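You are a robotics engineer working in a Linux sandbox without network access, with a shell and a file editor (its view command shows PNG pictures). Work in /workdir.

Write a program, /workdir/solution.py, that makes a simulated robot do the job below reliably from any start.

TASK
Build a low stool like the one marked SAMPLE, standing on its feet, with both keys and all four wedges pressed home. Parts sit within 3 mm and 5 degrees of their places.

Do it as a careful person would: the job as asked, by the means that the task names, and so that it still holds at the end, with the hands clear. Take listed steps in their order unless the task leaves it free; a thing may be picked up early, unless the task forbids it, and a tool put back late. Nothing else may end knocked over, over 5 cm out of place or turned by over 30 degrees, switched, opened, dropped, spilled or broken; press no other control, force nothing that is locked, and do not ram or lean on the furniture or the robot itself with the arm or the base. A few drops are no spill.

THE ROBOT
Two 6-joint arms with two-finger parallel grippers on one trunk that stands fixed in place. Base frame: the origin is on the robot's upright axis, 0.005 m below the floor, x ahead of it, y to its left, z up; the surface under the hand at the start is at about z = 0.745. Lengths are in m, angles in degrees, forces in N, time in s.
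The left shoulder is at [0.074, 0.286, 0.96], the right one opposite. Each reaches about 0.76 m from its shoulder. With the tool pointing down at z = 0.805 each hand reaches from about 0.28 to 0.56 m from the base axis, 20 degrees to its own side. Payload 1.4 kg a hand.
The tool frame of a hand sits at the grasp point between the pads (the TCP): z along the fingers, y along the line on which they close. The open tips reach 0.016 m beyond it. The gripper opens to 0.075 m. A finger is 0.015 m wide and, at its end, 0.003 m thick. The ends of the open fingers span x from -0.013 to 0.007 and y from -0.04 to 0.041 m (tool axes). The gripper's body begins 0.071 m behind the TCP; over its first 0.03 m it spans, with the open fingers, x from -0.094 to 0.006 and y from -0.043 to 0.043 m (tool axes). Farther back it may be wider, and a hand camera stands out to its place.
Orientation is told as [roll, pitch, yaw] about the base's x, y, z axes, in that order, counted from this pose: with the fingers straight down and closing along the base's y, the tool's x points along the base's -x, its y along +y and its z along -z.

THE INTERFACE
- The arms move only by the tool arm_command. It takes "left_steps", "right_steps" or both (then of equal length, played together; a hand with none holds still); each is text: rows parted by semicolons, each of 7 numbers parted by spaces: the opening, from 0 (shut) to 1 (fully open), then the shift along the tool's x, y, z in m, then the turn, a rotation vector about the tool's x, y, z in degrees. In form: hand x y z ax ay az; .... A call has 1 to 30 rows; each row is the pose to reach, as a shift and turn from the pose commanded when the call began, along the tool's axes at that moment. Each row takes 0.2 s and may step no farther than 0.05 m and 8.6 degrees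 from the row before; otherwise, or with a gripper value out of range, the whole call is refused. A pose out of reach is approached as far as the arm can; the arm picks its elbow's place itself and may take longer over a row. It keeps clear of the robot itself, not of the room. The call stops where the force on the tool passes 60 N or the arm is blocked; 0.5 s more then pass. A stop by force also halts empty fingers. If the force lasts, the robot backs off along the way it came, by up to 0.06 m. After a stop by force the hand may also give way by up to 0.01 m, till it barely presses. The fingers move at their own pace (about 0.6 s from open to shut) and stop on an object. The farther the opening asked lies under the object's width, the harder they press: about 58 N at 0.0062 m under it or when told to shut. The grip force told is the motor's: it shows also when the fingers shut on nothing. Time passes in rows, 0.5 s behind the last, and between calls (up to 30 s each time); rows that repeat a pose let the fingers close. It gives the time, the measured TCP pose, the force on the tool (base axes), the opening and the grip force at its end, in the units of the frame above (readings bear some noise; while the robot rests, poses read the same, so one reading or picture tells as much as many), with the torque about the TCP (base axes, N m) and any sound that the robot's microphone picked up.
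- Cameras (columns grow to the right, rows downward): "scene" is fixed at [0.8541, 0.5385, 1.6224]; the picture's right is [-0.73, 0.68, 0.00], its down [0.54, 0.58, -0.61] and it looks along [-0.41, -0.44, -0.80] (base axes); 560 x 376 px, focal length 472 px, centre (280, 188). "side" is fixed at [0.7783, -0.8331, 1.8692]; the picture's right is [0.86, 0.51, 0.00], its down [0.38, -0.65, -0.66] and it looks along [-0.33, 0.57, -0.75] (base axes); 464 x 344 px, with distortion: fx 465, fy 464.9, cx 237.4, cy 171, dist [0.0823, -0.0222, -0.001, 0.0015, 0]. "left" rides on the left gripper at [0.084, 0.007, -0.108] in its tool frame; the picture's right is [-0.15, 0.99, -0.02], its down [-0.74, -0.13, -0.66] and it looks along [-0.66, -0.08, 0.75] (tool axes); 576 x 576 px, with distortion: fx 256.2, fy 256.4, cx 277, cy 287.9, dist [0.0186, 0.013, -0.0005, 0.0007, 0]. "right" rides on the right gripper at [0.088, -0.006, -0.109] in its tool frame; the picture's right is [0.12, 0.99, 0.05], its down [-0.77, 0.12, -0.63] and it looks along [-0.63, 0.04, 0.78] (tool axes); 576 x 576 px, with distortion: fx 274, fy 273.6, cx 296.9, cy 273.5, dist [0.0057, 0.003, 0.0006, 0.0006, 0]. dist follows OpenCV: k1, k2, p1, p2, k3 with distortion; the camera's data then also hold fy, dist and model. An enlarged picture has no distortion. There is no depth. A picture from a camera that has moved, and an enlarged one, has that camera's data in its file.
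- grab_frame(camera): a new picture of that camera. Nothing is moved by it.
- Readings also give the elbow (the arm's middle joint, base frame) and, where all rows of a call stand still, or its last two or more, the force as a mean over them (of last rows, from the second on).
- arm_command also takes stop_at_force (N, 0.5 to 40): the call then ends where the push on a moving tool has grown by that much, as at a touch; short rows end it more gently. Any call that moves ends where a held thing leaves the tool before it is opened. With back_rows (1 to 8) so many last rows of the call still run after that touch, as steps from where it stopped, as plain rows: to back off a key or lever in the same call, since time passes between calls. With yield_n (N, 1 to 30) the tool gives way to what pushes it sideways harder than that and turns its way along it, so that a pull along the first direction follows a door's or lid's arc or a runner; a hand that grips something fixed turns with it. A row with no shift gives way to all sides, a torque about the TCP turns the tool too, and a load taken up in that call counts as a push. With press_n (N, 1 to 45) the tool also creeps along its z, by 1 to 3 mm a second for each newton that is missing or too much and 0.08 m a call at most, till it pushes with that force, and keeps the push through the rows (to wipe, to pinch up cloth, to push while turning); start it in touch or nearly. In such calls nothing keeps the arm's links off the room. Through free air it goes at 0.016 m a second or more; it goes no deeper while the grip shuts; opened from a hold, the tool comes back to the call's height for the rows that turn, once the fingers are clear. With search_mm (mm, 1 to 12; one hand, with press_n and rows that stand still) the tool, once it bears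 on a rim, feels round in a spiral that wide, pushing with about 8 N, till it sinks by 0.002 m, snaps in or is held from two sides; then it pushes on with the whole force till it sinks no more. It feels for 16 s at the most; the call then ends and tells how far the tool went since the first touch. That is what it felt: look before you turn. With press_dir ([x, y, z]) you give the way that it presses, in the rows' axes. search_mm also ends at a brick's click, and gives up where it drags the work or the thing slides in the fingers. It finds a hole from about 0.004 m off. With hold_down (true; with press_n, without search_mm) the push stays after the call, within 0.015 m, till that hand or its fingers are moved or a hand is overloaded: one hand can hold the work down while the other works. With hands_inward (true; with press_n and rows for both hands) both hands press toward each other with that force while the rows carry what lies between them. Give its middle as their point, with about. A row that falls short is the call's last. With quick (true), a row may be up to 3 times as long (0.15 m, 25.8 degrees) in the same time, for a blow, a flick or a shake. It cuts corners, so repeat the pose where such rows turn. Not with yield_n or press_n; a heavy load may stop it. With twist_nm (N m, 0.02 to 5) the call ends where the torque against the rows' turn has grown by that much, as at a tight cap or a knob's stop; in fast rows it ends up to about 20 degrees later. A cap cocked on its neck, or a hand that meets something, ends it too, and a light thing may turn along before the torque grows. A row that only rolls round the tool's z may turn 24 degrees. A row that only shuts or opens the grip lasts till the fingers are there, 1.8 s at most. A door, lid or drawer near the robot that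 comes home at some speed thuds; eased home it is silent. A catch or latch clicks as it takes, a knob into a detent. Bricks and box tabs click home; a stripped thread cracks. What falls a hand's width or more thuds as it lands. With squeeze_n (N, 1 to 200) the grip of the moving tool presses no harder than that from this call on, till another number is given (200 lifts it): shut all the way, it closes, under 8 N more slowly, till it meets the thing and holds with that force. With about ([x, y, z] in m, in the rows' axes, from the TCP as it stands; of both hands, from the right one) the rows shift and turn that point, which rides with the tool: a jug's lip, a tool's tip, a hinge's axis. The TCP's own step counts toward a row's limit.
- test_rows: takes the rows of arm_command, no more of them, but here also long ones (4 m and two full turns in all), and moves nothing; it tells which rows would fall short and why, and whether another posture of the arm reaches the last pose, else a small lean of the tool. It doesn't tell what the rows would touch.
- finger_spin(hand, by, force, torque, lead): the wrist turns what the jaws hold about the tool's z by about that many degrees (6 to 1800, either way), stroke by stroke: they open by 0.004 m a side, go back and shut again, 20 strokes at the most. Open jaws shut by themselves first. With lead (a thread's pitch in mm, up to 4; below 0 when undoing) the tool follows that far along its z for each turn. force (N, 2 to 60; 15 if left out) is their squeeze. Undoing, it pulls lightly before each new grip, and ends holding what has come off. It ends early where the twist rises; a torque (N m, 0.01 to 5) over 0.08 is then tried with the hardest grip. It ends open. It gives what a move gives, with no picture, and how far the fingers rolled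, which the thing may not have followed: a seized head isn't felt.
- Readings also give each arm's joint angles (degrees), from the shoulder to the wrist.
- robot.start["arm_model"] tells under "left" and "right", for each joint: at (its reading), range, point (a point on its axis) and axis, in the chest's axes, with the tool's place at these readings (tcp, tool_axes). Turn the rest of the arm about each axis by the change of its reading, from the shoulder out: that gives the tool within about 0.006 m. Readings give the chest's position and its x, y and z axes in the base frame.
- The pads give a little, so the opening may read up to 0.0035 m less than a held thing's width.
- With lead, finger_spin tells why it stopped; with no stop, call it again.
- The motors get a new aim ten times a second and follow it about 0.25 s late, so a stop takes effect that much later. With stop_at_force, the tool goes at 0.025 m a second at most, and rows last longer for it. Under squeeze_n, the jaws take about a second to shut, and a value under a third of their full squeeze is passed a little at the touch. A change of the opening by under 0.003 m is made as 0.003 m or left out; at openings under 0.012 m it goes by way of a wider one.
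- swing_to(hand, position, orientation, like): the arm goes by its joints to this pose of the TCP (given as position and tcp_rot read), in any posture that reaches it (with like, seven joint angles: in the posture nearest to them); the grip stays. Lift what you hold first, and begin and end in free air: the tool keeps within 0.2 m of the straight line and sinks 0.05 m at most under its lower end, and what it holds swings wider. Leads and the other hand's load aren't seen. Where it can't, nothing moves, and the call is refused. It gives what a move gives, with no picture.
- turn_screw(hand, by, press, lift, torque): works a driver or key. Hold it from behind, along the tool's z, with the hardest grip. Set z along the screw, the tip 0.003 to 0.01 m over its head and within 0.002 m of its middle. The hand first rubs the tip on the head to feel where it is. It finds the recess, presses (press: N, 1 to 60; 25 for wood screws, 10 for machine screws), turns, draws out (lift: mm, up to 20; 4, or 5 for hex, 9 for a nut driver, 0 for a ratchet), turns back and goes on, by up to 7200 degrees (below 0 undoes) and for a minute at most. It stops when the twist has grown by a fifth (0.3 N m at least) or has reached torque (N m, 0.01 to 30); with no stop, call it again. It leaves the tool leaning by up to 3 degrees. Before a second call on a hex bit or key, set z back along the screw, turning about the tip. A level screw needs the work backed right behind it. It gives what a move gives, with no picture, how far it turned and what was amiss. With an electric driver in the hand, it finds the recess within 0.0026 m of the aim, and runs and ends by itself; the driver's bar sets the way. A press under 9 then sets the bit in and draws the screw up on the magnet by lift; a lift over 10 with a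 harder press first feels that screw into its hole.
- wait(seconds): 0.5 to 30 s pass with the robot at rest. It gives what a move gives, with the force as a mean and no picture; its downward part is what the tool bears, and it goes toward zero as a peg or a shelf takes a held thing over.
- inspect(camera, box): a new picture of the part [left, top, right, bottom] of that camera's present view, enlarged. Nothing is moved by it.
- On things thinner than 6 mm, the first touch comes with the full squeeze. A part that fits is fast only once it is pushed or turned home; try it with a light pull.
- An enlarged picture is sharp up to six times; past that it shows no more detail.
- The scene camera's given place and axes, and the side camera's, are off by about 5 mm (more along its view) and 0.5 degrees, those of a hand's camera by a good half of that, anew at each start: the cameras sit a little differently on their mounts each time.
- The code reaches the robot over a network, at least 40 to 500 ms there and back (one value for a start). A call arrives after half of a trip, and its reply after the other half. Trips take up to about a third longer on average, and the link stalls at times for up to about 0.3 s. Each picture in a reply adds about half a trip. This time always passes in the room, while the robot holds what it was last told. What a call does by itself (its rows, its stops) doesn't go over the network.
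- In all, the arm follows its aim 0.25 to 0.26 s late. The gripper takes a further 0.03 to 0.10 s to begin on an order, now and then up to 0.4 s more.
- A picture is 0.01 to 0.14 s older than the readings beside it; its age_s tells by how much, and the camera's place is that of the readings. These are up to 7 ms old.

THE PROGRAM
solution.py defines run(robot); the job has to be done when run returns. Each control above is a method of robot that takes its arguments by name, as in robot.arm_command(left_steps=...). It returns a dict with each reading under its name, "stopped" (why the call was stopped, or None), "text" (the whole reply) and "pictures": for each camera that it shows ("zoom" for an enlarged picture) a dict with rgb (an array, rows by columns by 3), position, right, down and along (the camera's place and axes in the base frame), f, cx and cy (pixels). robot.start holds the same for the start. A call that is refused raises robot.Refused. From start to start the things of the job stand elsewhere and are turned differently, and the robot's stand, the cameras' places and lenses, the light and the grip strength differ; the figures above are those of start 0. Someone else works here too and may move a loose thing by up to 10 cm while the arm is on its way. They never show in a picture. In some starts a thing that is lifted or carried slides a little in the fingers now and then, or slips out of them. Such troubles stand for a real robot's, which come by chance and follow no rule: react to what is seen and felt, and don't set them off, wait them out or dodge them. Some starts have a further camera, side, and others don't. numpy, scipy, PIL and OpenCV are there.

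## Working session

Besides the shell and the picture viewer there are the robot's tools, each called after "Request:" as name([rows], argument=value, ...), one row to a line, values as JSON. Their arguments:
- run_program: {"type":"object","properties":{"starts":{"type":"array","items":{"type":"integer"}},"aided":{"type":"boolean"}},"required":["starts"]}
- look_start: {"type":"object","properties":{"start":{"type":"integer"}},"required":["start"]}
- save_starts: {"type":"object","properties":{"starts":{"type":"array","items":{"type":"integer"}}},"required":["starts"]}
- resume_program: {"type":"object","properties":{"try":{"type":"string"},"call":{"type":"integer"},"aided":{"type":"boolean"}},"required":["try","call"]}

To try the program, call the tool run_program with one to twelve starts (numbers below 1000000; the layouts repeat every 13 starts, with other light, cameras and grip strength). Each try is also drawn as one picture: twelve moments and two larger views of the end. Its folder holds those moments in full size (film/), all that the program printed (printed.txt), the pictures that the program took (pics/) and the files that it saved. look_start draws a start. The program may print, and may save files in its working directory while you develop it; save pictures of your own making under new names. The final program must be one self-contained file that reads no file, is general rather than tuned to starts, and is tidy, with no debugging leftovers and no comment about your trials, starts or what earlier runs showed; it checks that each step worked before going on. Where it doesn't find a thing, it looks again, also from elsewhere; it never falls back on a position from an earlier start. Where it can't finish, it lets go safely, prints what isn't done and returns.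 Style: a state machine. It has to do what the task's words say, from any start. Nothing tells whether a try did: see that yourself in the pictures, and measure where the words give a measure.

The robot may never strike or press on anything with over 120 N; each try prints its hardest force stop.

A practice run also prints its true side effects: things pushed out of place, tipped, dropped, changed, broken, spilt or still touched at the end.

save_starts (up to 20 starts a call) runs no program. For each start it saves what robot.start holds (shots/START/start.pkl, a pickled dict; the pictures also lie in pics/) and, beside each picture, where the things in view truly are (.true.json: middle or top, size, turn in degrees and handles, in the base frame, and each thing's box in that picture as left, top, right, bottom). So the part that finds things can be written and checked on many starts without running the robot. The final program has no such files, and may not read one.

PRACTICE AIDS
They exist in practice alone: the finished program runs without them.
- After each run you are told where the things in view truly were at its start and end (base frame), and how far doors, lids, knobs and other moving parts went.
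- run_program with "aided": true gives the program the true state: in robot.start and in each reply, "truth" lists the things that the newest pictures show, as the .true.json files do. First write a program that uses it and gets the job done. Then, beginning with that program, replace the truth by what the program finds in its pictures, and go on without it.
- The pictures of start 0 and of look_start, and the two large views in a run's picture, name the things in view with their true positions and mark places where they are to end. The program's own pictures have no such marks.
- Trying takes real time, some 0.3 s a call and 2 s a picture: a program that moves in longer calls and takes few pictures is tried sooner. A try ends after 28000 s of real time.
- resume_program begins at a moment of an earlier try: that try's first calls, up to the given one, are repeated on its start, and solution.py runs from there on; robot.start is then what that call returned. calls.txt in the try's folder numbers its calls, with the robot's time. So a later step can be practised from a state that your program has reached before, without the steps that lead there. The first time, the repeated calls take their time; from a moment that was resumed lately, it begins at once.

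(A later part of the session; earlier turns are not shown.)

```bash
cd /workdir && cat src/j_job.py; cat exp/dbg.py exp/debug.py; cat off.py looks.py
```

```text
# ----------------------------------------------------------------------------
# The job
# ----------------------------------------------------------------------------


class Job:
    """A state machine: each state is a method that returns the next one."""

    def __init__(self, robot):
        self.rig = Rig(robot)
        self.scene = self.rig.scene
        self.finder = Finder(self.rig)
        self.hands = Hands(self.rig)
        self.parts = self.finder.parts
        self.planner = None

    def run(self, state):
        while state:
            if DEBUG: DEBUG.state(self, state)
            state = state()

    # -- taking stock --------------------------------------------------------

    def survey(self):
        rig, finder = self.rig, self.finder
        for arm in rig.arms.values():
            self.hands.rest(arm, 0)
        views = [rig.picture(name) for name in (*rig.fixed_cameras, *HANDS)]
        groups = [[finder.sample], [finder.end_rack], [finder.key_rack], self.parts[:len(LOOSE)]]
        for view in views[:len(rig.fixed_cameras)]:
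            for group in groups:
                finder.find(group, view)
        report = rig.fit(views)
        if DEBUG: DEBUG.looked(self.hands, views, report, [])
        for view in views:
            for group in groups:
                finder.find(group, view)
        self.planner = Planner(rig, self.parts, finder.near_edge(views[:len(rig.fixed_cameras)]))
        return self.choose_site

    def choose_site(self):
        if self.planner.choose_site() is None:
            raise Setback("no site")
        return self.clear_site

    def layout(self):
        return {part: part.world() for part in self.parts}

    def offset(self, part, T):
        """Where a part is against a pose, in that pose's axes."""
        return (inv(T) @ part.world())[:3, 3]

    # -- feet ----------------------------------------------------------------

    def clear_site(self):
        """Move one part off the site or one foot onto it."""
        planner, slots = self.planner, self.planner.slots
        placed = {slot.part: slot for slot in slots[:2] if slot.part}
        if len(placed) == 2 and not planner.unready(self.layout()):
            return self.stand_first_end
        move = planner.next_move(self.layout(), placed)
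        if move is None:
            raise Setback("the site can't be cleared")
        part, slot, plan = move
        if DEBUG: DEBUG.plan(part, plan)
        self.hands.fetch(part, plan)
        self.hands.put_down(plan.arm, plan.way[-1])
        if slot and distance(part.world(), plan.way[-1]) < 0.008:
            slot.part = part
        return self.clear_site

    # -- the frame -----------------------------------------------------------

    def fetch_for(self, slot, way, wary=()):
        """Fetch a part that can go along a way into a slot; return the arm that has it."""
        planner = self.planner
        used = [other.part for other in planner.slots]
        for part in planner.supply(slot.kind, [part for part in self.parts if part not in used]):
            plan = planner.choose(slot.kind, part.world(), way, planner.arms_for(slot.kind), self.rig.things([part]), wary)
            if plan:
                if DEBUG: DEBUG.plan(part, plan)
                self.hands.fetch(part, plan)
                return plan.arm
        raise Setback("no %s can be brought to its place" % slot.kind)

    def set_end(self, slot, foot, wary=()):
        """Lower an end into a foot and keep hold of it."""
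        hands, scale = self.hands, self.scene.scale

        def home(height=0):
            return foot.world() @ hands.mm(0, 0, 24 + height)

        arm = self.fetch_for(slot, home() @ inv(slot.home(scale)) @ slot.way(scale), wary)
        end, mouth = arm.load, home()[:3, 3]
        hands.carry(arm, home(38), [foot])
        for _ in range(3):
            hands.line_up(arm, lambda: home(22), [foot], mouth)
            hands.bring(arm, home(10), step=0.003)
            if self.offset(end, home())[2] < 0.0135:
                hands.bring(arm, home(1.5), step=0.005)
                hands.unsettle(foot, 1)
                hands.watch([arm], [end, foot])
                if self.offset(end, home())[2] < 0.006:
                    return arm
        raise Setback("the end doesn't go into its foot")

    def stand_first_end(self):
        hands, slots = self.hands, self.planner.slots
        foot = slots[0].part
        arm = self.set_end(slots[2], foot)
        end = arm.load
        hands.bring(arm, foot.world() @ hands.mm(0, 0, 23), step=0.003)
        hands.release(arm, foot, hands.mm(0, 0, 24), (0.3, 0.3, 0.1), (0.2, 1.2, 0.3))
        hands.unsettle(foot, 1.5)
        hands.withdraw(arm)
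        hands.watch([arm], [end])
        slots[2].part = end
        return self.hold_first_end

    def upright(self, slot, x=0.0, height=0.0):
        """A slot's pose at the site, shifted along the stool and upward."""
        return self.home(slot) @ self.hands.mm(x, 0, height)

    def hold_first_end(self):
        """The holder takes the first end and draws it out, with its foot, to make room for the second."""
        hands, planner = self.hands, self.planner
        foot, end = planner.slots[0].part, planner.slots[2].part
        plan = planner.hold(end.world(), self.rig.things([end]))
        if plan is None:
            raise Setback("the first end can't be held")
        if DEBUG: DEBUG.plan(end, plan)
        hands.take(end, plan)
        hands.bring(plan.arm, self.upright(planner.slots[2], 0, 2), self.upright(planner.slots[2], -SPARE, 2), step=0.008)
        hands.towed[foot] = end
        hands.watch([plan.arm], [end], hands.middle(end), 0.22)
        return self.fit_stretcher

    def fit_stretcher(self):
        hands, planner, scale = self.hands, self.planner, self.scene.scale
        slot, end, holder = planner.slots[3], planner.slots[2].part, planner.holder

        def home(out=0, height=0):
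            return end.world() @ hands.mm(95 + out, 0, 32 + height)

        arm = self.fetch_for(slot, np.array([home(SPARE + 6, 10), home()]), self.rig.partner(planner.builder))
        stretcher, mouth = arm.load, (end.world() @ hands.mm(10, 0, 54))[:3, 3]
        hands.carry(arm, home(SPARE + 10, 10))
        hands.watch([holder], [end], mouth, 0.2)
        for _ in range(3):
            hands.line_up(arm, lambda: home(62), [end], mouth, helpers=[holder])
            hands.bring(arm, home(42), step=0.003)
            hands.watch([arm, holder], [stretcher, end])
            if DEBUG: print('   stretcher',self.offset(stretcher, home())*1000,arm.force,holder.force)
            if self.offset(stretcher, home())[0] < 0.048 * scale:
                break
        else:
            raise Setback("the stretcher doesn't go into the first end")
        for _ in range(4):
            hands.bring(arm, home(-3), step=0.004)
            hands.watch([arm, holder], [stretcher, end])
            if DEBUG: print('   stretcher',self.offset(stretcher, home())*1000,arm.force,holder.force)
            if self.offset(stretcher, home())[0] < 0.002:
                break
        else:
            raise Setback("the stretcher doesn't go home in the first end")
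        self.rig.relax(arm)
        sagging = hands.mm(0, 0, 54) @ pose(R=rot(Y, 2)) @ hands.mm(95, 0, -22)
        hands.release(arm, end, sagging, (1, 1.5, 2), (0.5, 1.3, 1.2))
        hands.withdraw(arm, 0.06)
        hands.unsettle(end, 1)
        hands.watch([arm, holder], [stretcher], hands.middle(stretcher), 0.3)
        slot.part = stretcher
        return self.level_stretcher

    def level_stretcher(self):
        """The holder leans the first end back till the stretcher's free tip is a little above its final height."""
        hands, slots, holder = self.hands, self.planner.slots, self.planner.holder
        end, stretcher = slots[2].part, slots[3].part
        for _ in range(4):
            level, tip = self.upright(slots[3], -SPARE, 3), hands.mm(141, 0, 22)
            point = (level @ tip)[:3, 3]
            self.rig.settle(holder, level @ inv(end.T @ stretcher.T), 0.002, point)
            self.scene.loosen(stretcher, 0.3, 0.3)
            hands.watch([holder], [stretcher], point, 0.25)
            miss = (stretcher.world() @ tip)[:3, 3] - point
            if DEBUG: print('   tip miss',miss*1000)
            if -0.002 < miss[2] < 0.004 and np.linalg.norm(miss) < 0.006:
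                return self.fit_second_end
        raise Setback("the stretcher can't be held level")

    def fit_second_end(self):
        """Stand the second end in its foot, slide it over the stretcher's tip and push the frame together."""
        rig, hands, planner, scale = self.rig, self.hands, self.planner, self.scene.scale
        slots, holder = planner.slots, planner.holder
        first, stretcher = slots[2].part, slots[3].part

        def home(out):
            T = stretcher.world()
            x, y, _ = (T @ hands.mm(95, 0, 0))[:3, 3]
            return flat_pose(x, y, 0, yaw_of(T)) @ hands.mm(out, 0, 0) @ pose((T @ hands.mm(141, 0, -31.5))[2, 3] * Z)

        arm = self.set_end(slots[4], slots[1].part, rig.partner(planner.builder))
        second, tip = arm.load, (stretcher.world() @ hands.mm(141, 0, 22))[:3, 3]
        hands.towed[slots[1].part] = second
        for _ in range(3):
            hands.line_up(arm, lambda: home(61), [stretcher], tip)
            hands.bring(arm, home(40), step=0.003)
            hands.watch([arm, holder], [stretcher, second])
            if DEBUG: print('   second',self.offset(second, home(0))*1000,arm.force,holder.force)
            if self.offset(second, home(0))[0] < 0.047 * scale:
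                break
        else:
            raise Setback("the second end doesn't go over the stretcher")
        rig.glide_both({holder: hands.tool_for(holder, self.upright(slots[2], 5, 1.5)),
                        arm: hands.tool_for(arm, self.upright(slots[4], -5, 1.5))}, 0.004)
        if DEBUG: print('   closed',arm.force,holder.force)
        rig.glide_both({holder: hands.tool_for(holder, self.upright(slots[2], 2, -1)),
                        arm: hands.tool_for(arm, self.upright(slots[4], -2, -1))}, 0.002)
        slots[4].part, hands.towed = second, {}
        self.scene.loosen(planner.stool, (4, 4, 0), (0, 0, 2))
        for slot, hand in ((slots[2], holder), (slots[4], arm)):
            hands.release(hand, planner.stool, slot.home(scale), (2, 0.4, 0.1), (0.2, 1.2, 0.8))
        for slot in slots[:2]:
            self.scene.reset(slot.part, planner.stool, slot.home(scale), (2, 0.6, 0.01), (0.01, 0.01, 1))
        self.scene.reset(stretcher, planner.stool, slots[3].home(scale), (0.01, 0.01, 0.3), (0.5, 0.2, 0.01))
        for hand in (holder, arm):
            hands.withdraw(hand)
        hands.watch([arm, holder], [first, second, stretcher], hands.middle(stretcher), 0.35)
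        if DEBUG: print('   gaps',self.offset(first, self.home(slots[2]))*1000,self.offset(second, self.home(slots[4]))*1000)
        return self.start_key

    def home(self, slot, host=None):
        """A slot's pose at the site or, more closely, on the part that fills another slot."""
        scale = self.scene.scale
        return (self.planner.site if host is None else host.part.world() @ inv(host.home(scale))) @ slot.home(scale)

    # -- keys, boards and wedges ---------------------------------------------

    def vacant(self, kind):
        return next(iter(self.planner.goals(kind)), None)

    def jolt(self):
        """Allow that the stool has slid on the bench and that its joints have worked."""
        self.hands.unsettle(self.planner.stool, 1.5)
        for slot in self.planner.slots:
            if slot.part and slot.kind != "stretcher":
                self.scene.loosen(slot.part, (0.4, 0.15, 0.1), (0.1, 0.3, 0.2))

    def start_pin(self, slot, host, rim, tight, lean, force):
        """Start a key or wedge in its hole: tilted, one edge of its tip dips in and is slid against the wall."""
        rig, hands, scale = self.rig, self.hands, self.scene.scale
        top, deep = slot.offsets[[0, -1], 2]

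        def at(height, aside=0.0, tilt=0.0, out=0.0):
            shift = height * Z + aside * tight + out * np.sign(lean) * X
            return self.home(slot, host) @ hands.mm(*shift) @ pose(R=rot(np.cross(Z, tight), tilt) @ rot(Y, lean))

        arm = self.fetch_for(slot, self.planner.site @ slot.way(scale))
        pin, mouth = arm.load, at(rim)[:3, 3]
        hands.carry(arm, at(top + 4, out=8), [host.part])

        def has_room(T):
            q = inverse(arm.hand, hands.tool_for(arm, T))
            return leeway(q) > 2 and rig.room(arm, [q], arm.gripped + 0.008, rig.things())[0] > 0.001

        tilts = [next((side * tilt for tilt in (11, 8, 5) if has_room(at(rim - 5, 0, side * tilt))), 2 * side) for side in (1, -1)]
        for tilt in sorted(tilts, key=abs, reverse=True) * 4:
            side = np.sign(tilt)
            self.jolt()
            hands.line_up(arm, lambda: at(rim + 5, -2.5 * side, tilt), [host.part], mouth)
            if DEBUG: print('   lined up',tilt,self.offset(pin, at(rim))*1000,arm.force)
            wall = 2 * side * self.planner.site[:3, :3] @ tight
            steps = ((-2.5, -2.5, 0 * Z), (-2, 0.5, wall - Z), (-0.7, 0.5, wall - Z), (-6, 0.5, wall - 2 * Z))
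            hands.bring(arm, *[at(rim + height, aside * side, tilt) for height, aside, _ in steps], step=0.001,
                        forces=[force for _, _, force in steps])
            if DEBUG: print('   slid',self.offset(pin, at(rim))*1000,arm.force)
            hands.bring(arm, at(rim - 8), step=0.005, forces=[-4 * Z])
            if DEBUG: print('   straight',self.offset(pin, at(rim))*1000,arm.force)
            rig.relax(arm)
            self.jolt()
            hands.unsettle(pin, 0.5)
            hands.watch([arm], [host.part, pin], mouth)
            if DEBUG: print('   seen',self.offset(pin, at(rim))*1000,arm.force)
            if self.offset(pin, at(rim))[2] < -0.003:
                deepest = min(itertools.takewhile(lambda height: has_room(at(height)), np.arange(deep, -1, -3)), default=deep)
                rig.press(arm, mouth, force, self.offset(pin, at(deepest))[2] - 0.002)
                rig.relax(arm)
                return arm
        raise Setback("the %s doesn't go into its hole" % slot.kind)

    def start_key(self):
        hands, planner = self.hands, self.planner
        slot = self.vacant("key")
        if slot is None:
            return self.lay_board
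        arm = self.start_pin(slot, planner.slots[3], 36, Y, 3 * np.sign(slot.place[0]), 15)
        key = arm.load
        hands.release(arm, planner.stool, inv(planner.site) @ key.world(), (1, 0.3, 2), (1.5, 3, 1), 0.01)
        hands.withdraw(arm, 0.03)
        self.jolt()
        hands.examine(arm, key)
        if DEBUG: print('   key',self.offset(key, self.home(slot))*1000,np.degrees(rotvec(key.T)))
        slot.part = key
        return self.drive_key

    def drive_key(self):
        rig, hands, planner = self.rig, self.hands, self.planner
        slot = [slot for slot in planner.slots if slot.kind == "key" and slot.part][-1]
        key = slot.part
        length = SHAPES[slot.kind].high[2] * self.scene.scale

        def under_head():
            head = apply(key.world(), length * Z)
            return pose(head - length * Z, planner.site[:3, :3])

        depth = self.offset(key, self.home(slot))[2]
        plan = planner.poke("key", np.array([lifted(under_head(), h) for h in (0.015, 0, -depth)]), rig.things([key]))
        if plan is None:
            raise Setback("the key's head can't be reached")
        if DEBUG: DEBUG.plan(key, plan)
        arm = plan.arm
        hands.make_room(arm)
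        arm.grip = 0.0
        rig.travel(arm, lifted(under_head() @ plan.grasp, 0.015))
        hands.watch([arm], [key])
        rig.glide(arm, lifted(under_head() @ plan.grasp, 0.004))
        rig.settle(arm, lifted(under_head() @ plan.grasp, 0.004), 0.0012)
        rig.press(arm, under_head()[:3, 3], 42, depth + 0.012)
        rig.relax(arm)
        hands.withdraw(arm, 0.04)
        self.scene.reset(key, planner.stool, slot.home(self.scene.scale), (1.5, 0.3, 8), (1, 3, 1))
        self.jolt()
        hands.examine(arm, key)
        if DEBUG: print('   key',self.offset(key, self.home(slot))*1000,np.degrees(rotvec(key.T)))
        return self.start_key

    def lay_board(self):
        hands, planner, scale = self.hands, self.planner, self.scene.scale
        slot = self.vacant("board")
        if slot is None:
            return self.drive_wedge
        ends = [planner.slots[index].part for index in (2, 4)]

        def home(height=0):
            a, b = ((end.world() @ hands.mm(0, slot.place[1], 110 + height))[:3, 3] for end in ends)
            return flat_pose(*(a + b) / 2, math.degrees(math.atan2(*(b - a)[1::-1])))

        def proud():
            return max((inv(home()) @ board.world() @ hands.mm(x, 0, 0))[2, 3] for x in (-95, 95))

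        arm = self.fetch_for(slot, planner.site @ slot.way(scale))
        board = arm.load
        hands.carry(arm, home(38), ends)
        for _ in range(4):
            hands.line_up(arm, lambda: home(26), ends, [(home(20) @ hands.mm(x, 0, 0))[:3, 3] for x in (-95, 95)])
            hands.bring(arm, home(10), step=0.003)
            self.jolt()
            hands.unsettle(board, 1.5)
            hands.watch([arm], [board])
            if DEBUG: print('   board',self.offset(board, home())*1000,proud()*1000,arm.force)
            if proud() < 0.016 * scale:
                break
        else:
            raise Setback("the board doesn't go over its tenons")
        hands.bring(arm, home(-3), step=0.003)
        if DEBUG: print('   board',self.offset(board, home())*1000,proud()*1000,arm.force)
        self.rig.relax(arm)
        hands.release(arm, planner.stool, slot.home(scale), (0.5, 0.5, 1.5), (0.5, 1, 0.3), 0.009)
        hands.withdraw(arm)
        self.jolt()
        hands.watch([arm], [board], home()[:3, 3], 0.3)
        if DEBUG: print('   board',self.offset(board, home())*1000,proud()*1000,arm.force)
        slot.part = board
        return self.lay_board

    def drive_wedge(self):
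        rig, hands, planner = self.rig, self.hands, self.planner
        slot = self.vacant("wedge")
        if slot is None:
            return self.finish
        host = planner.slots[2 if slot.place[0] < 0 else 4]
        arm = self.start_pin(slot, host, 14, X, 0, 15)
        wedge = arm.load
        rig.press(arm, hands.middle(wedge), 42, 0.012)
        rig.relax(arm)
        hands.release(arm, planner.stool, slot.home(self.scene.scale), (0.7, 0.5, 4), (2, 2, 2))
        hands.withdraw(arm, 0.03)
        self.jolt()
        hands.examine(arm, wedge)
        if DEBUG: print('   wedge',self.offset(wedge, self.home(slot))*1000,np.degrees(rotvec(wedge.T)))
        slot.part = wedge
        return self.drive_wedge

    def finish(self):
        for arm in self.rig.arms.values():
            self.hands.rest(arm)
        return None


def run(robot):
    job = Job(robot)
    job.run(job.survey)
def overlay(scene,view,k=1.5):
    im=cv2.resize(view.rgb,None,fx=k,fy=k,interpolation=cv2.INTER_CUBIC)
    im=(255*(im/255.)**0.8).astype(np.uint8)
    m=scene.marks(view,3.0)
    if len(m):
        o,s=scene.match(view,m,3.0)
        for p,a,b in zip(m.pixel,o,s):
            c=(0,255,0) if abs(a)<1.0 and b>0.2 else (0,120,255) if b<=0.2 else (255,0,255)
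            x,y=np.round((p+0.5)*k-0.5).astype(int); im[y,x]=c; im[y,min(x+1,im.shape[1]-1)]=c
    return im
def show(ims,out='m.png',cols=2):
    from PIL import Image
    w=max(i.shape[1] for i in ims);rows=[ims[i:i+cols] for i in range(0,len(ims),cols)]
    W=np.zeros((sum(max(i.shape[0] for i in r) for r in rows),w*min(cols,len(ims)),3),np.uint8);y=0
    for r in rows:
        for j,i in enumerate(r): W[y:y+i.shape[0],j*w:j*w+i.shape[1]]=i
        y+=max(i.shape[0] for i in r)
    Image.fromarray(W).save(out)
def rep(r): return ' '.join('%s:%.2f/%d'%(n.kind,a,b) for n,(a,b) in r.items())


import pickle,time,copy
np.set_printoptions(precision=1,suppress=True,linewidth=190)
KIND={'stool foot':'foot','stool end':'end','stool stretcher':'stretcher','seat board':'board','tusk key':'key','tenon wedge':'wedge'}
class Spy:
    def __init__(s,robot): s._r=robot; s.start=robot.start; s.Refused=robot.Refused; s.truth=robot.start.get('truth'); s.n=0; s.t=0
    def __getattr__(s,k):
        if k.startswith('__'): raise AttributeError(k)
        def f(**kw):
            r=getattr(s._r,k)(**kw); s.n+=1
            if r.get('truth'): s.truth=r['truth']
            for l in r['text'].split('\n'):
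                if not l.startswith(('time','left_','right_','chest','left joints','right joints','truth')) and 'left_position' in r and l.strip(): print('   >> [%d]'%s.n,l[:200])
            return r
        return f
class Debug:
    n=0; t0=time.time()
    def __gt__(s,o): return False
    def looked(s,hands,views,report,subjects):
        sc=hands.scene; robot=hands.rig.robot; out=[]
        for n in subjects:
            t='%s %.2f/%d'%(n.kind,*report.get(n,(0,0)))
            if robot.truth and n.shape:
                c=apply(n.world(),n.shape.middle*sc.scale); ts=[x for x in robot.truth if KIND.get(x['name'])==n.kind]
                if ts:
                    x=min(ts,key=lambda x:np.linalg.norm(x['centre']-c)); t+=' e%s z%s t%s'%((c-x['centre'])*1000,np.round(1000*(x['foot_top_z'][0]-s.z0),1),x.get('tilt'))
            out.append(t)
        print('  look %d [%d] %s'%(s.n,robot.n,''.join(v.camera.kind[:2].replace('le','L').replace('ri','R').replace('sc','c').replace('si','s') for v in views)),' | '.join(out),'  low:',rep({n:v for n,v in report.items() if v[0]<0.55 and v[1]>5 and n not in subjects}))
        show([np.pad(o,((0,576-o.shape[0]),(0,576-o.shape[1]),(0,0))) for o in (overlay(sc,v,1)[:576,:576] for v in views)],'look%03d.jpg'%s.n,min(3,len(views))); s.n+=1
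    def moved(s,rig,node,a,b,after):
        sa,w=a[node]; sb=b.get(node,(0,0))[0]
        if sb>sa+0.04+1.5/w:
            D=inv(after[0][rig.scene.nodes.index(node)])@node.T
            print('   MOVED',node.kind,'in',node.parent.kind,'%.2f->%.2f/%d'%(sa,sb,w),D[:3,3]*1000,np.degrees(rotvec(D)))
    def plan(s,part,p):
        print(' PLAN',part.kind,p.arm.hand,'at',apply(p.grasp,PAD)*1000,'close','xyz'[np.abs(p.grasp[:3,1]).argmax()],'tilt',round(math.degrees(math.asin(np.clip(-p.grasp[2,0],-1,1)))),'to',p.way[-1][:3,3]*1000,round(yaw_of(p.way[-1])))
    def state(s,job,state):
        robot=job.rig.robot
        print('STATE',state.__name__,'call',robot.n,'real %.0f cpu %.0f'%(time.time()-s.t0,time.process_time()),'scale %.3f floor %.1f'%(job.scene.scale,job.rig.floor()*1000))
        dump(job,state.__name__,'state_%03d.pkl'%robot.n)
def dump(job,name,path):
    class P(pickle.Pickler):
        def persistent_id(s,o):
            if isinstance(o,Spy): return ('robot',)
            for k,v in SHAPES.items():
                if o is v: return ('shape',k)
            if isinstance(o,type) and globals().get(o.__name__) is o and o.__module__==Job.__module__: return ('class',o.__name__)
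        def reducer_override(s,o):
            if type(o).__module__==Job.__module__ and not isinstance(o,type):
                if isinstance(o,tuple): return type(o),tuple(o)
                return object.__new__,(type(o),),o.__dict__
            return NotImplemented
    r=job.rig.robot
    start={k:v for k,v in r.start.items()}
    with open(path,'wb') as f: P(f).dump((job,name,r.n,Debug.n if 0 else DEBUG.n,DEBUG.z0,start))
def load(path,robot):
    class U(pickle.Unpickler):
        def persistent_load(s,p): return robot if p[0]=='robot' else SHAPES[p[1]] if p[0]=='shape' else globals()[p[1]]
    job,name,robot.n,DEBUG.n,DEBUG.z0,robot.start=U(open(path,'rb')).load()
    return job,getattr(job,name)
DEBUG=Debug()
RESUME=None
_run=run
def run(robot):
    robot=Spy(robot); DEBUG.z0=robot.truth[0]['foot_top_z'][0] if robot.truth else 0.74
    if robot.truth and not RESUME: DEBUG.z0=[t for t in robot.truth if t['name']=='seat board'][0]['foot_top_z'][0]; print('true floor',DEBUG.z0,'scale',[t for t in robot.truth if t['name']=='seat board'][0]['size'][0]/.28)
    if RESUME:
        job,state=load(RESUME,robot); job.run(state)
    else: _run(robot)
"""offline helper: load the debug build and a state pickle"""
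import os
os.environ['OMP_NUM_THREADS']=os.environ['OPENBLAS_NUM_THREADS']='1'
import sys,runpy,types
def env(path=None):
    src=''.join(open(f).read() for f in sorted(__import__('glob').glob('/workdir/src/?_*.py'))+['/workdir/exp/dbg.py','/workdir/exp/debug.py'])
    g={'__name__':'<run_path>'}; exec(compile(src,'solution.py','exec'),g)
    if path:
        class R: start={}; Refused=Exception
        spy=g['Spy'](R()); g['job'],g['state']=g['load'](path,spy)
    return g
import sys
from PIL import Image
# usage: looks.py run look[:view] ...   -> tiles, 3 per row
d=sys.argv[1]; ims=[]
for k in sys.argv[2:]:
    n,_,v=k.partition(':'); im=Image.open('runs/%s/look%03d.jpg'%(d,int(n)))
    for j in (map(int,v) if v else range(im.width//576)):
        ims.append(im.crop((576*(j%3),576*(j//3),576*(j%3+1),576*(j//3+1))))
M=Image.new('RGB',(576*min(3,len(ims)),576*((len(ims)+2)//3)))
for j,i in enumerate(ims): M.paste(i,(576*(j%3),576*(j//3)))
M.save('m.png')
```

```bash
cd /workdir && ls runs; cat runs/026_start1/printed.txt | cut -c1-220; cat exp/x.py | head -30; cat t20.py
```

```text
002_start0
004_start0
005_start0
006_start0
007_start0
008_start0
009_start0
009_start1
010_start0
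011_start0
012_start0
013_start0
014_start0
015_start0
015_start11
016_start0
016_start11
017_start0
018_start0
019_start1
020_start0
021_start0
021_start1
022_start1
023_start1
024_start1
025_start1
026_start1
027_start0
027_start1
028_start1
029_start0
029_start3
029_start5
STATE start_key call 188 real 0 cpu 3 scale 0.940 floor 739.6
 PLAN key right at [ 0.   0.  51.7] close y tilt 32 to [411.7 -30.3 818.6] -91
  look 51 [191] R key 0.92/24 e[-5.1  1.1  1.6] z4.0 t0   low: stretcher:0.37/13
  look 52 [193] R key 0.92/21 e[-5.1  1.1  1.6] z4.0 t0   low: stretcher:0.44/12
  look 53 [200] RLRc key 0.92/161 e[-5.9  1.4  1.7] z50.0 t0   low: 
   MOVED stretcher in stool 0.77->0.85/121 [ 0.2  0.2 -0. ] [0.1 0.1 0. ]
  look 54 [205] RLRc key 0.85/101 e[-0.7 -0.5  2.1] z97.0 t5 | stretcher 0.85/121 e[-2.2  0.1  1.9] z53.0 t0   low: 
  look 55 [211] RLRcs key 0.86/65 e[-0.6 -0.   1.8] z94.0 t3 | stretcher 0.91/229 e[-2.3  0.2  1.9] z53.0 t0   low: 
   lined up 2 [-0.7 -2.3  5. ] [-4.4 -2.8 -0.5]
   slid [-0.7  5.6 -5.2] [-0.9  0.8  4.3]
   straight [-2.3  4.5 -8.1] [4.5 2.  3. ]
  look 56 [220] RLcs stretcher 0.88/193 e[-1.9 -0.8  2. ] z53.0 t0 | key 0.55/11 e[-0.7 -0.8  1.3] z78.0 t3   low: 
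   seen [-0.7  0.1 -8.8] [-2.5 -1.2  0.3]
      press sunk 2.7 force [-0.2 -0.6  4.5] side [0.4 0.9]
  look 57 [230] RLRcs key 0.94/92 e[-0.2 -0.8  1.6] z75.0 t3   low: 
   key [-0.5  0.4 21.8] [ 1.2 -2.8  1.7]
STATE drive_key call 230 real 87 cpu 13 scale 0.940 floor 740.2
 PLAN key right at [ 0.   3.6 67.5] close x tilt 16 to [417.2 -26.3 793.7] -92
  look 58 [232] R key 1.00/21 e[-0.2 -0.8  1.6] z75.0 t3   low: 
      press sunk 4.2 force [1.1 0.8 2.2] side [ 0.1 -0.1]
      press sunk 6.8 force [-1.9 -1.9  3.7] side [1.1 0.8]
      press sunk 10.0 force [-0.6 -0.7  3.7] side [0.5 0.7]
      press sunk 13.9 force [1.4 1.4 4.5] side [ 0.1 -0.3]
      press sunk 17.8 force [-3.5 -3.   2.9] side [1.1 0.1]
      press sunk 20.7 force [-1.1 -2.1  3.5] side [-0.1 -0.8]
      press sunk 24.4 force [ 0.1 -0.6  5.4] side [-0.2 -0.4]
      press sunk 27.3 force [ 0.9 -0.2  9.4] side [-0.7 -0.6]
      press sunk 28.8 force [-2.6 -2.1 15.3] side [-0.6 -0.7]
      press sunk 30.3 force [-2.5 -2.3 22.4] side [-0.7 -1.1]
      press sunk 33.7 force [-1.3 -1.1 27.3] side [-2.4 -2.6]
      press sunk 38.2 force [-0.7 -1.3 31.3] side [-3.3 -3.1]
      press sunk 39.9 force [-1.7 -2.3 38.3] side [-3.7 -2.1]
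      press sunk 41.8 force [-3.6 -2.2 44.1] side [-3.4 -2. ]
  look 59 [256] RLRcs key 0.95/49 e[-0.7 -0.8  2. ] z51.0 t3   low: 
   key [ 2.1  0.2 -2.9] [-0.3 -3.1 -0.1]
STATE start_key call 256 real 148 cpu 15 scale 0.940 floor 740.2
Traceback (most recent call last):
  File "solution.py", line 2400, in run
    job,state=load(RESUME,robot); job.run(state)
                                  ~~~~~~~^^^^^^^
  File "solution.py", line 1930, in run
    state = state()
  File "solution.py", line 2206, in start_key
    arm = self.start_pin(slot, planner.slots[3], 36, Y, 3 * np.sign(slot.place[0]), 15)
  File "solution.py", line 2168, in start_pin
    arm = self.fetch_for(slot, self.planner.site @ slot.way(scale))
  File "solution.py", line 1994, in fetch_for
    raise Setback("no %s can be brought to its place" % slot.kind)
<run_path>.Setback: no key can be brought to its place
def run(robot):
    robot=Spy(robot); DEBUG.z0=0.74
    job=Job(robot); job.survey(); rig=job.rig; sc=job.scene; hands=job.hands; sample=job.finder.sample
    s=[t for t in robot.start['truth'] if t['name']=='seat board'][0]['size'][0]/.28; print('true scale',s)
    slots=make_slots(); sample.shape=None; nodes=[]
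    for slot in slots:
        T=slot.home(sc.scale)
        if slot.kind=='key': T=T@hands.mm(-2.1*np.sign(slot.place[0]),0,1.5)@pose(R=rot(Y,3.6*np.sign(slot.place[0])))
        big=slot.kind in('key','wedge')
        nodes.append(sc.add(Node(slot.kind,sample,T,SHAPES[slot.kind],'wood'),(.5,.1,2) if big else .05,(0.1,.6,0.1) if slot.kind=='key' else 0.02))
    k=min(nodes[5:7],key=lambda n:n.world()[0,3]); c=hands.middle(k)
    for side,h in ((0.3,.98),(0.15,0.92)):
      for hand,sg in (('left',1),('right',-1)):
        p=np.array([0.55,c[1]+sg*side,h]); yaw=math.degrees(math.atan2(c[1]-p[1],c[0]-p[0]+.1))
        try: rig.travel(rig.arms[hand],tool_pose(p,yaw*0.6,42))
        except Setback as e: print(e)
      for span in (0.3,0.1):
          views=[rig.picture(n,c,span) for n in rig.cameras if rig.sees(n,c,span)]
          r=rig.fit(views)
      DEBUG.looked(hands,views,r,[k])
      show([(255*(v.rgb/255.)**0.5).astype(np.uint8) for v in views[:2]],'raw%d.png'%DEBUG.n)
      print('scale %.3f'%sc.scale,k.T[:3,3]/sc.scale*1000,np.degrees(rotvec(k.T)),'sd',np.sqrt(np.diag(sc.cov)[k.slot[:3]])*1000,'wedges',np.array([n.T[2,3]/sc.scale*1000 for n in nodes[9:]]))
import off; globals().update({k:v for k,v in off.env('runs/026_start1/state_256.pkl').items() if k!='__name__'})
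rig=job.rig; pl=job.planner; sc=job.scene
slot=pl.slots[6]; part=[p for p in job.parts if p.kind=='key' and p is not pl.slots[5].part][0]
g=pl.grasps('key'); way=pl.site@slot.way(sc.scale); obs=rig.things([part])
print((inv(job.home(pl.slots[4]))@pl.slots[4].part.world())[:3,3]*1000, np.degrees(rotvec(pl.slots[4].part.T)))
for arm in (pl.builder,):
  for i,(T,w) in enumerate(zip(g.T,g.width)):
    q=inverse(arm.hand,way@T)
    if leeway(q).min()<0: continue
    print(i,'xyz'[np.abs(T[:3,1]).argmax()],TILTS[i%10],'lee',leeway(q),'room',rig.room(arm,q,w+.008,obs)*1000,[(round(float(leeway(inverse(arm.hand,part.world()@f@T)))),leeway(inverse(arm.hand,part.world()@f@T))>0 and pl.opening_for(arm,part.world()@f,T,w,obs+[pl.solid('key',part.world())])) for f in (np.eye(4),HALF_TURN)])
```

```bash
cd /workdir && cat runs/023_start1/printed.txt | cut -c1-220; ls runs/023_start1 runs/021_start1
```

```text
STATE level_stretcher call 139 real 0 scale 0.941 floor 739.4
  look 40 [146] stretcher 0.94/272 e[-1.6 -0.5  1. ] z52.0 t1   low: 
   tip miss [-1.5  2.4 -3.9]
  look 41 [150] stretcher 0.94/269 e[-1.5  0.1  1.5] z55.0 t0   low: 
   tip miss [-0.6  1.  -0.8]
STATE fit_second_end call 150 real 14 scale 0.941 floor 739.6
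 PLAN end right at [  0.  -45.2  84.7] close x tilt 16 to [ 411.7 -224.9  762.1] -90
  look 42 [152] end 0.97/113 e[-6.7 -1.2  1.2] z4.0 t0   low: 
  look 43 [154] end 0.92/106 e[-6.7 -1.2  1.2] z4.0 t0   low: 
  look 44 [158] end 0.92/74 e[-7.  -0.5  1.1] z44.0 t1   low: 
  look 45 [160] end 0.84/58 e[-3.8  0.7  1.4] z39.0 t2 | foot 0.94/61 e[-3.3  0.1  1. ] z0.0 t0   low: 
  look 46 [164] end 0.92/256 e[-4.1  0.2  1.5] z27.0 t0 | foot 0.96/335 e[-3.3  0.1  1. ] z0.0 t0   low: 
  look 47 [169] end 0.87/57 e[-4.1  0.4  1.1] z6.0 t0 | foot 0.96/68 e[-3.4  0.6  1. ] z0.0 t0   low: 
  look 48 [173] end 0.93/307 e[-4.   0.9  1.3] z9.0 t0 | stretcher 0.99/214 e[-1.5  0.3  1.1] z56.0 t0   low: 
  look 49 [178] stretcher 0.95/193 e[-1.1  0.3  1.6] z55.0 t0 | end 0.78/78 e[-3.3  0.1  1.5] z7.0 t1   low: 
   second [42.8 -0.1 -0.7] [-3.2 -1.8 -1. ] [ 0.5 -0.4 -5. ]
   closed [ 3.4  0.3 -2.1] [-4.3  7.4 -2.5]
  look 50 [188] end 0.88/210 e[-1.3  0.4  0.8] z6.0 t0 | end 0.87/255 e[-3.7  0.8  0.9] z6.0 t0 | stretcher 0.95/268 e[-2.4  0.4  1.5] z53.0 t0   low: 
   gaps [-1.6  0.1 -0. ] [ 1.4 -0.5  0. ]
STATE start_key call 188 real 110 scale 0.940 floor 739.6
 PLAN key right at [ 0.   0.  51.7] close y tilt 32 to [411.7 -30.3 818.6] -91
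  look 51 [191] key 0.95/24 e[-5.1  1.1  1.6] z4.0 t0   low: 
  look 52 [193] key 0.84/21 e[-5.1  1.1  1.6] z4.0 t0   low: 
  look 53 [198] key 0.96/25 e[-5.3  1.5  1. ] z51.0 t0   low: 
  look 54 [200] key 0.79/13 e[-1.5  1.9  5.3] z98.0 t5 | stretcher 1.00/36 e[-2.2  0.4  1.5] z53.0 t0   low: 
  look 55 [204] key 0.85/18 e[-1.5 -0.3  8.2] z89.0 t7 | stretcher 0.90/148 e[-2.2  0.3  0.4] z53.0 t0   low: 
   lined up [-4.1  4.5  7.3] [-3.5 -1.9 13.8]
   slid [-6.4  3.9  6. ] [-1.  -1.6 16.5]
   straight [-9.   3.3  3.5] [-3.9 -4.1 25.1]
  look 56 [213] key 0.78/12 e[-1.3  0.2  7.4] z86.0 t3 | stretcher 0.40/144 e[-1.2 -3.1 -4.4] z51.0 t3   low: 
  look 57 [213] key 0.80/11 e[-1.3  0.2  7.3] z86.0 t3 | stretcher 0.61/153 e[-4.9 -0.1 -4.4] z51.0 t3   low: 
   seen [-4.3  4.7  5.9] [-3.9 -4.1 25.1]
  look 58 [217] key 0.76/11 e[0.1 4.8 7.6] z87.0 t7 | stretcher 0.19/147 e[-4.8  1.9  0.7] z52.0 t0   low: end:0.46/372
  look 59 [217] key 0.73/12 e[0.2 4.8 7.5] z87.0 t7 | stretcher 0.86/149 e[-2.   2.2  0.7] z52.0 t0   low: end:0.47/371
   lined up [-5.3  3.7  7.1] [ 0.1 -1.  15.6]
   slid [-7.8  1.2  4.4] [-1.  -1.4 21.9]
   straight [-7.4  0.   1.8] [-0.3 -2.4 22.9]
  look 60 [226] key 0.72/15 e[-1.2  0.9  7.3] z86.0 t3 | stretcher 0.38/147 e[-3.2 -0.5 -5.2] z50.0 t4   low: 
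  look 61 [226] key 0.65/15 e[-1.2  0.9  7.4] z86.0 t3 | stretcher 0.61/154 e[-6.2 -0.4 -5.2] z50.0 t4   low: 
   seen [-6.4  3.4  5.8] [-0.3 -2.4 22.9]
  look 62 [230] key 0.83/22 e[-1.8  0.9  8.1] z87.0 t9 | stretcher 0.08/147 e[-6.2  2.6  0.9] z52.0 t0   low: end:0.32/405 end:0.08/5
  look 63 [230] key 0.82/22 e[-1.9  1.   8.1] z87.0 t9 | stretcher 0.96/137 e[-2.8  0.1  1. ] z52.0 t0   low: end:0.32/410 end:0.08/5
   lined up [-5.   2.8  6.8] [-1.4  0.7 21. ]
   slid [-8.6  2.7  4.9] [-1.4 -0.8 21. ]
   straight [-8.4  0.  -2.8] [-2.5 -2.1 26.4]
  look 64 [239] key 0.66/14 e[-1.2 -0.1  7.8] z86.0 t3 | stretcher 0.43/144 e[-1.8 -2.9 -3.8] z51.0 t3   low: end:0.27/6
  look 65 [239] key 0.73/14 e[-1.1 -0.1  7.5] z86.0 t3 | stretcher 0.62/152 e[-4.7  0.1 -3.8] z51.0 t3   low: 
   seen [-7.2  4.8  5.6] [-2.5 -2.1 26.4]
  look 66 [243] key 0.67/11 e[-0.5  1.9  7.9] z87.0 t6 | stretcher 0.38/148 e[-5.7  0.1 -2.8] z51.0 t2   low: 
  look 67 [243] key 0.67/11 e[-0.5  2.   7.8] z87.0 t6 | stretcher 0.73/147 e[-4.6  0.5 -2.8] z51.0 t2   low: 
   lined up [-3.7  2.   5.7] [ 4.3  1.8 18.9]
   slid [-5.4 -0.9 -0.6] [ 0.1  0.  27.1]
   straight [-5.2 -4.1 -3.6] [ 1.6  0.1 25.8]
  look 68 [252] key 0.75/17 e[-1.7  0.1  7.8] z86.0 t4 | stretcher 0.50/142 e[-6.   1.  -3.6] z51.0 t3   low: 
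  look 69 [252] key 0.80/16 e[-1.7  0.2  7.6] z86.0 t4 | stretcher 0.63/139 e[-5.8 -0.3 -3.6] z51.0 t3   low: 
   seen [-8.3  3.5  5.6] [ 1.6  0.1 25.8]
  look 70 [256] key 0.86/21 e[-1.7  0.3  7.9] z87.0 t9 | stretcher 0.12/146 e[-5.7  2.7  1.4] z52.0 t0   low: end:0.34/406
  look 71 [256] key 0.86/21 e[-1.8  0.4  7.9] z87.0 t9 | stretcher 0.94/129 e[-3.   0.2  1.5] z52.0 t0   low: end:0.34/411
   lined up [-5.7  1.7  6. ] [ 1.6  4.7 17. ]
   slid [-2.6  0.5  1.9] [ 0.   1.5 23.3]
   straight [-4.1 -1.8 -3.7] [ 0.2  1.1 31.9]
  look 72 [265] key 0.82/13 e[-1.   0.2  8.1] z87.0 t2 | stretcher 0.17/145 e[-2.  -0.9 -2.4] z51.0 t3   low: end:0.40/383
  look 73 [265] key 0.80/15 e[-1.1  0.3  7.9] z87.0 t2 | stretcher 0.59/153 e[-4.7 -0.5 -2.4] z51.0 t3   low: 
Traceback (most recent call last):
  File "solution.py", line 2344, in run
    job,state=load(RESUME,robot); job.run(state)
                                  ~~~~~~~^^^^^^^
  File "solution.py", line 1892, in run
    state = state()
  File "solution.py", line 2154, in start_key
    arm = self.start_pin(slot, planner.slots[3], 36, Y, 3 * np.sign(slot.place[0]))
  File "solution.py", line 2143, in start_pin
    hands.watch([arm], [pin, host.part], mouth)
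    ~~~~~~~~~~~^^^^^^^^^^^^^^^^^^^^^^^^^^^^^^^^
  File "solution.py", line 1755, in watch
    raise Setback("the %s isn't where it should be" % doubtful[0].kind)
<run_path>.Setback: the stretcher isn't where it should be
runs/021_start1:
calls.txt
film
film.png
look000.jpg
look001.jpg
look002.jpg
look003.jpg
look004.jpg
look005.jpg
look006.jpg
look007.jpg
look008.jpg
look009.jpg
look010.jpg
look011.jpg
look012.jpg
look013.jpg
look014.jpg
look015.jpg
look016.jpg
look017.jpg
look018.jpg
look019.jpg
look020.jpg
look021.jpg
look022.jpg
look023.jpg
look024.jpg
look025.jpg
look026.jpg
look027.jpg
look028.jpg
look029.jpg
look030.jpg
look031.jpg
look032.jpg
look033.jpg
look034.jpg
look035.jpg
look036.jpg
look037.jpg
look038.jpg
look039.jpg
pics
printed.txt
solution.py
state_000.pkl
state_006.pkl
state_023.pkl
state_038.pkl
state_055.pkl
state_072.pkl
state_097.pkl
state_108.pkl
state_139.pkl

runs/023_start1:
calls.txt
film
film.png
look040.jpg
look041.jpg
look042.jpg
look043.jpg
look044.jpg
look045.jpg
look046.jpg
look047.jpg
look048.jpg
look049.jpg
look050.jpg
look051.jpg
look052.jpg
look053.jpg
look054.jpg
look055.jpg
look056.jpg
look057.jpg
look058.jpg
look059.jpg
look060.jpg
look061.jpg
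look062.jpg
look063.jpg
look064.jpg
look065.jpg
look066.jpg
look067.jpg
look068.jpg
look069.jpg
look070.jpg
look071.jpg
look072.jpg
look073.jpg
pics
printed.txt
solution.py
state_139.pkl
state_150.pkl
state_188.pkl
```

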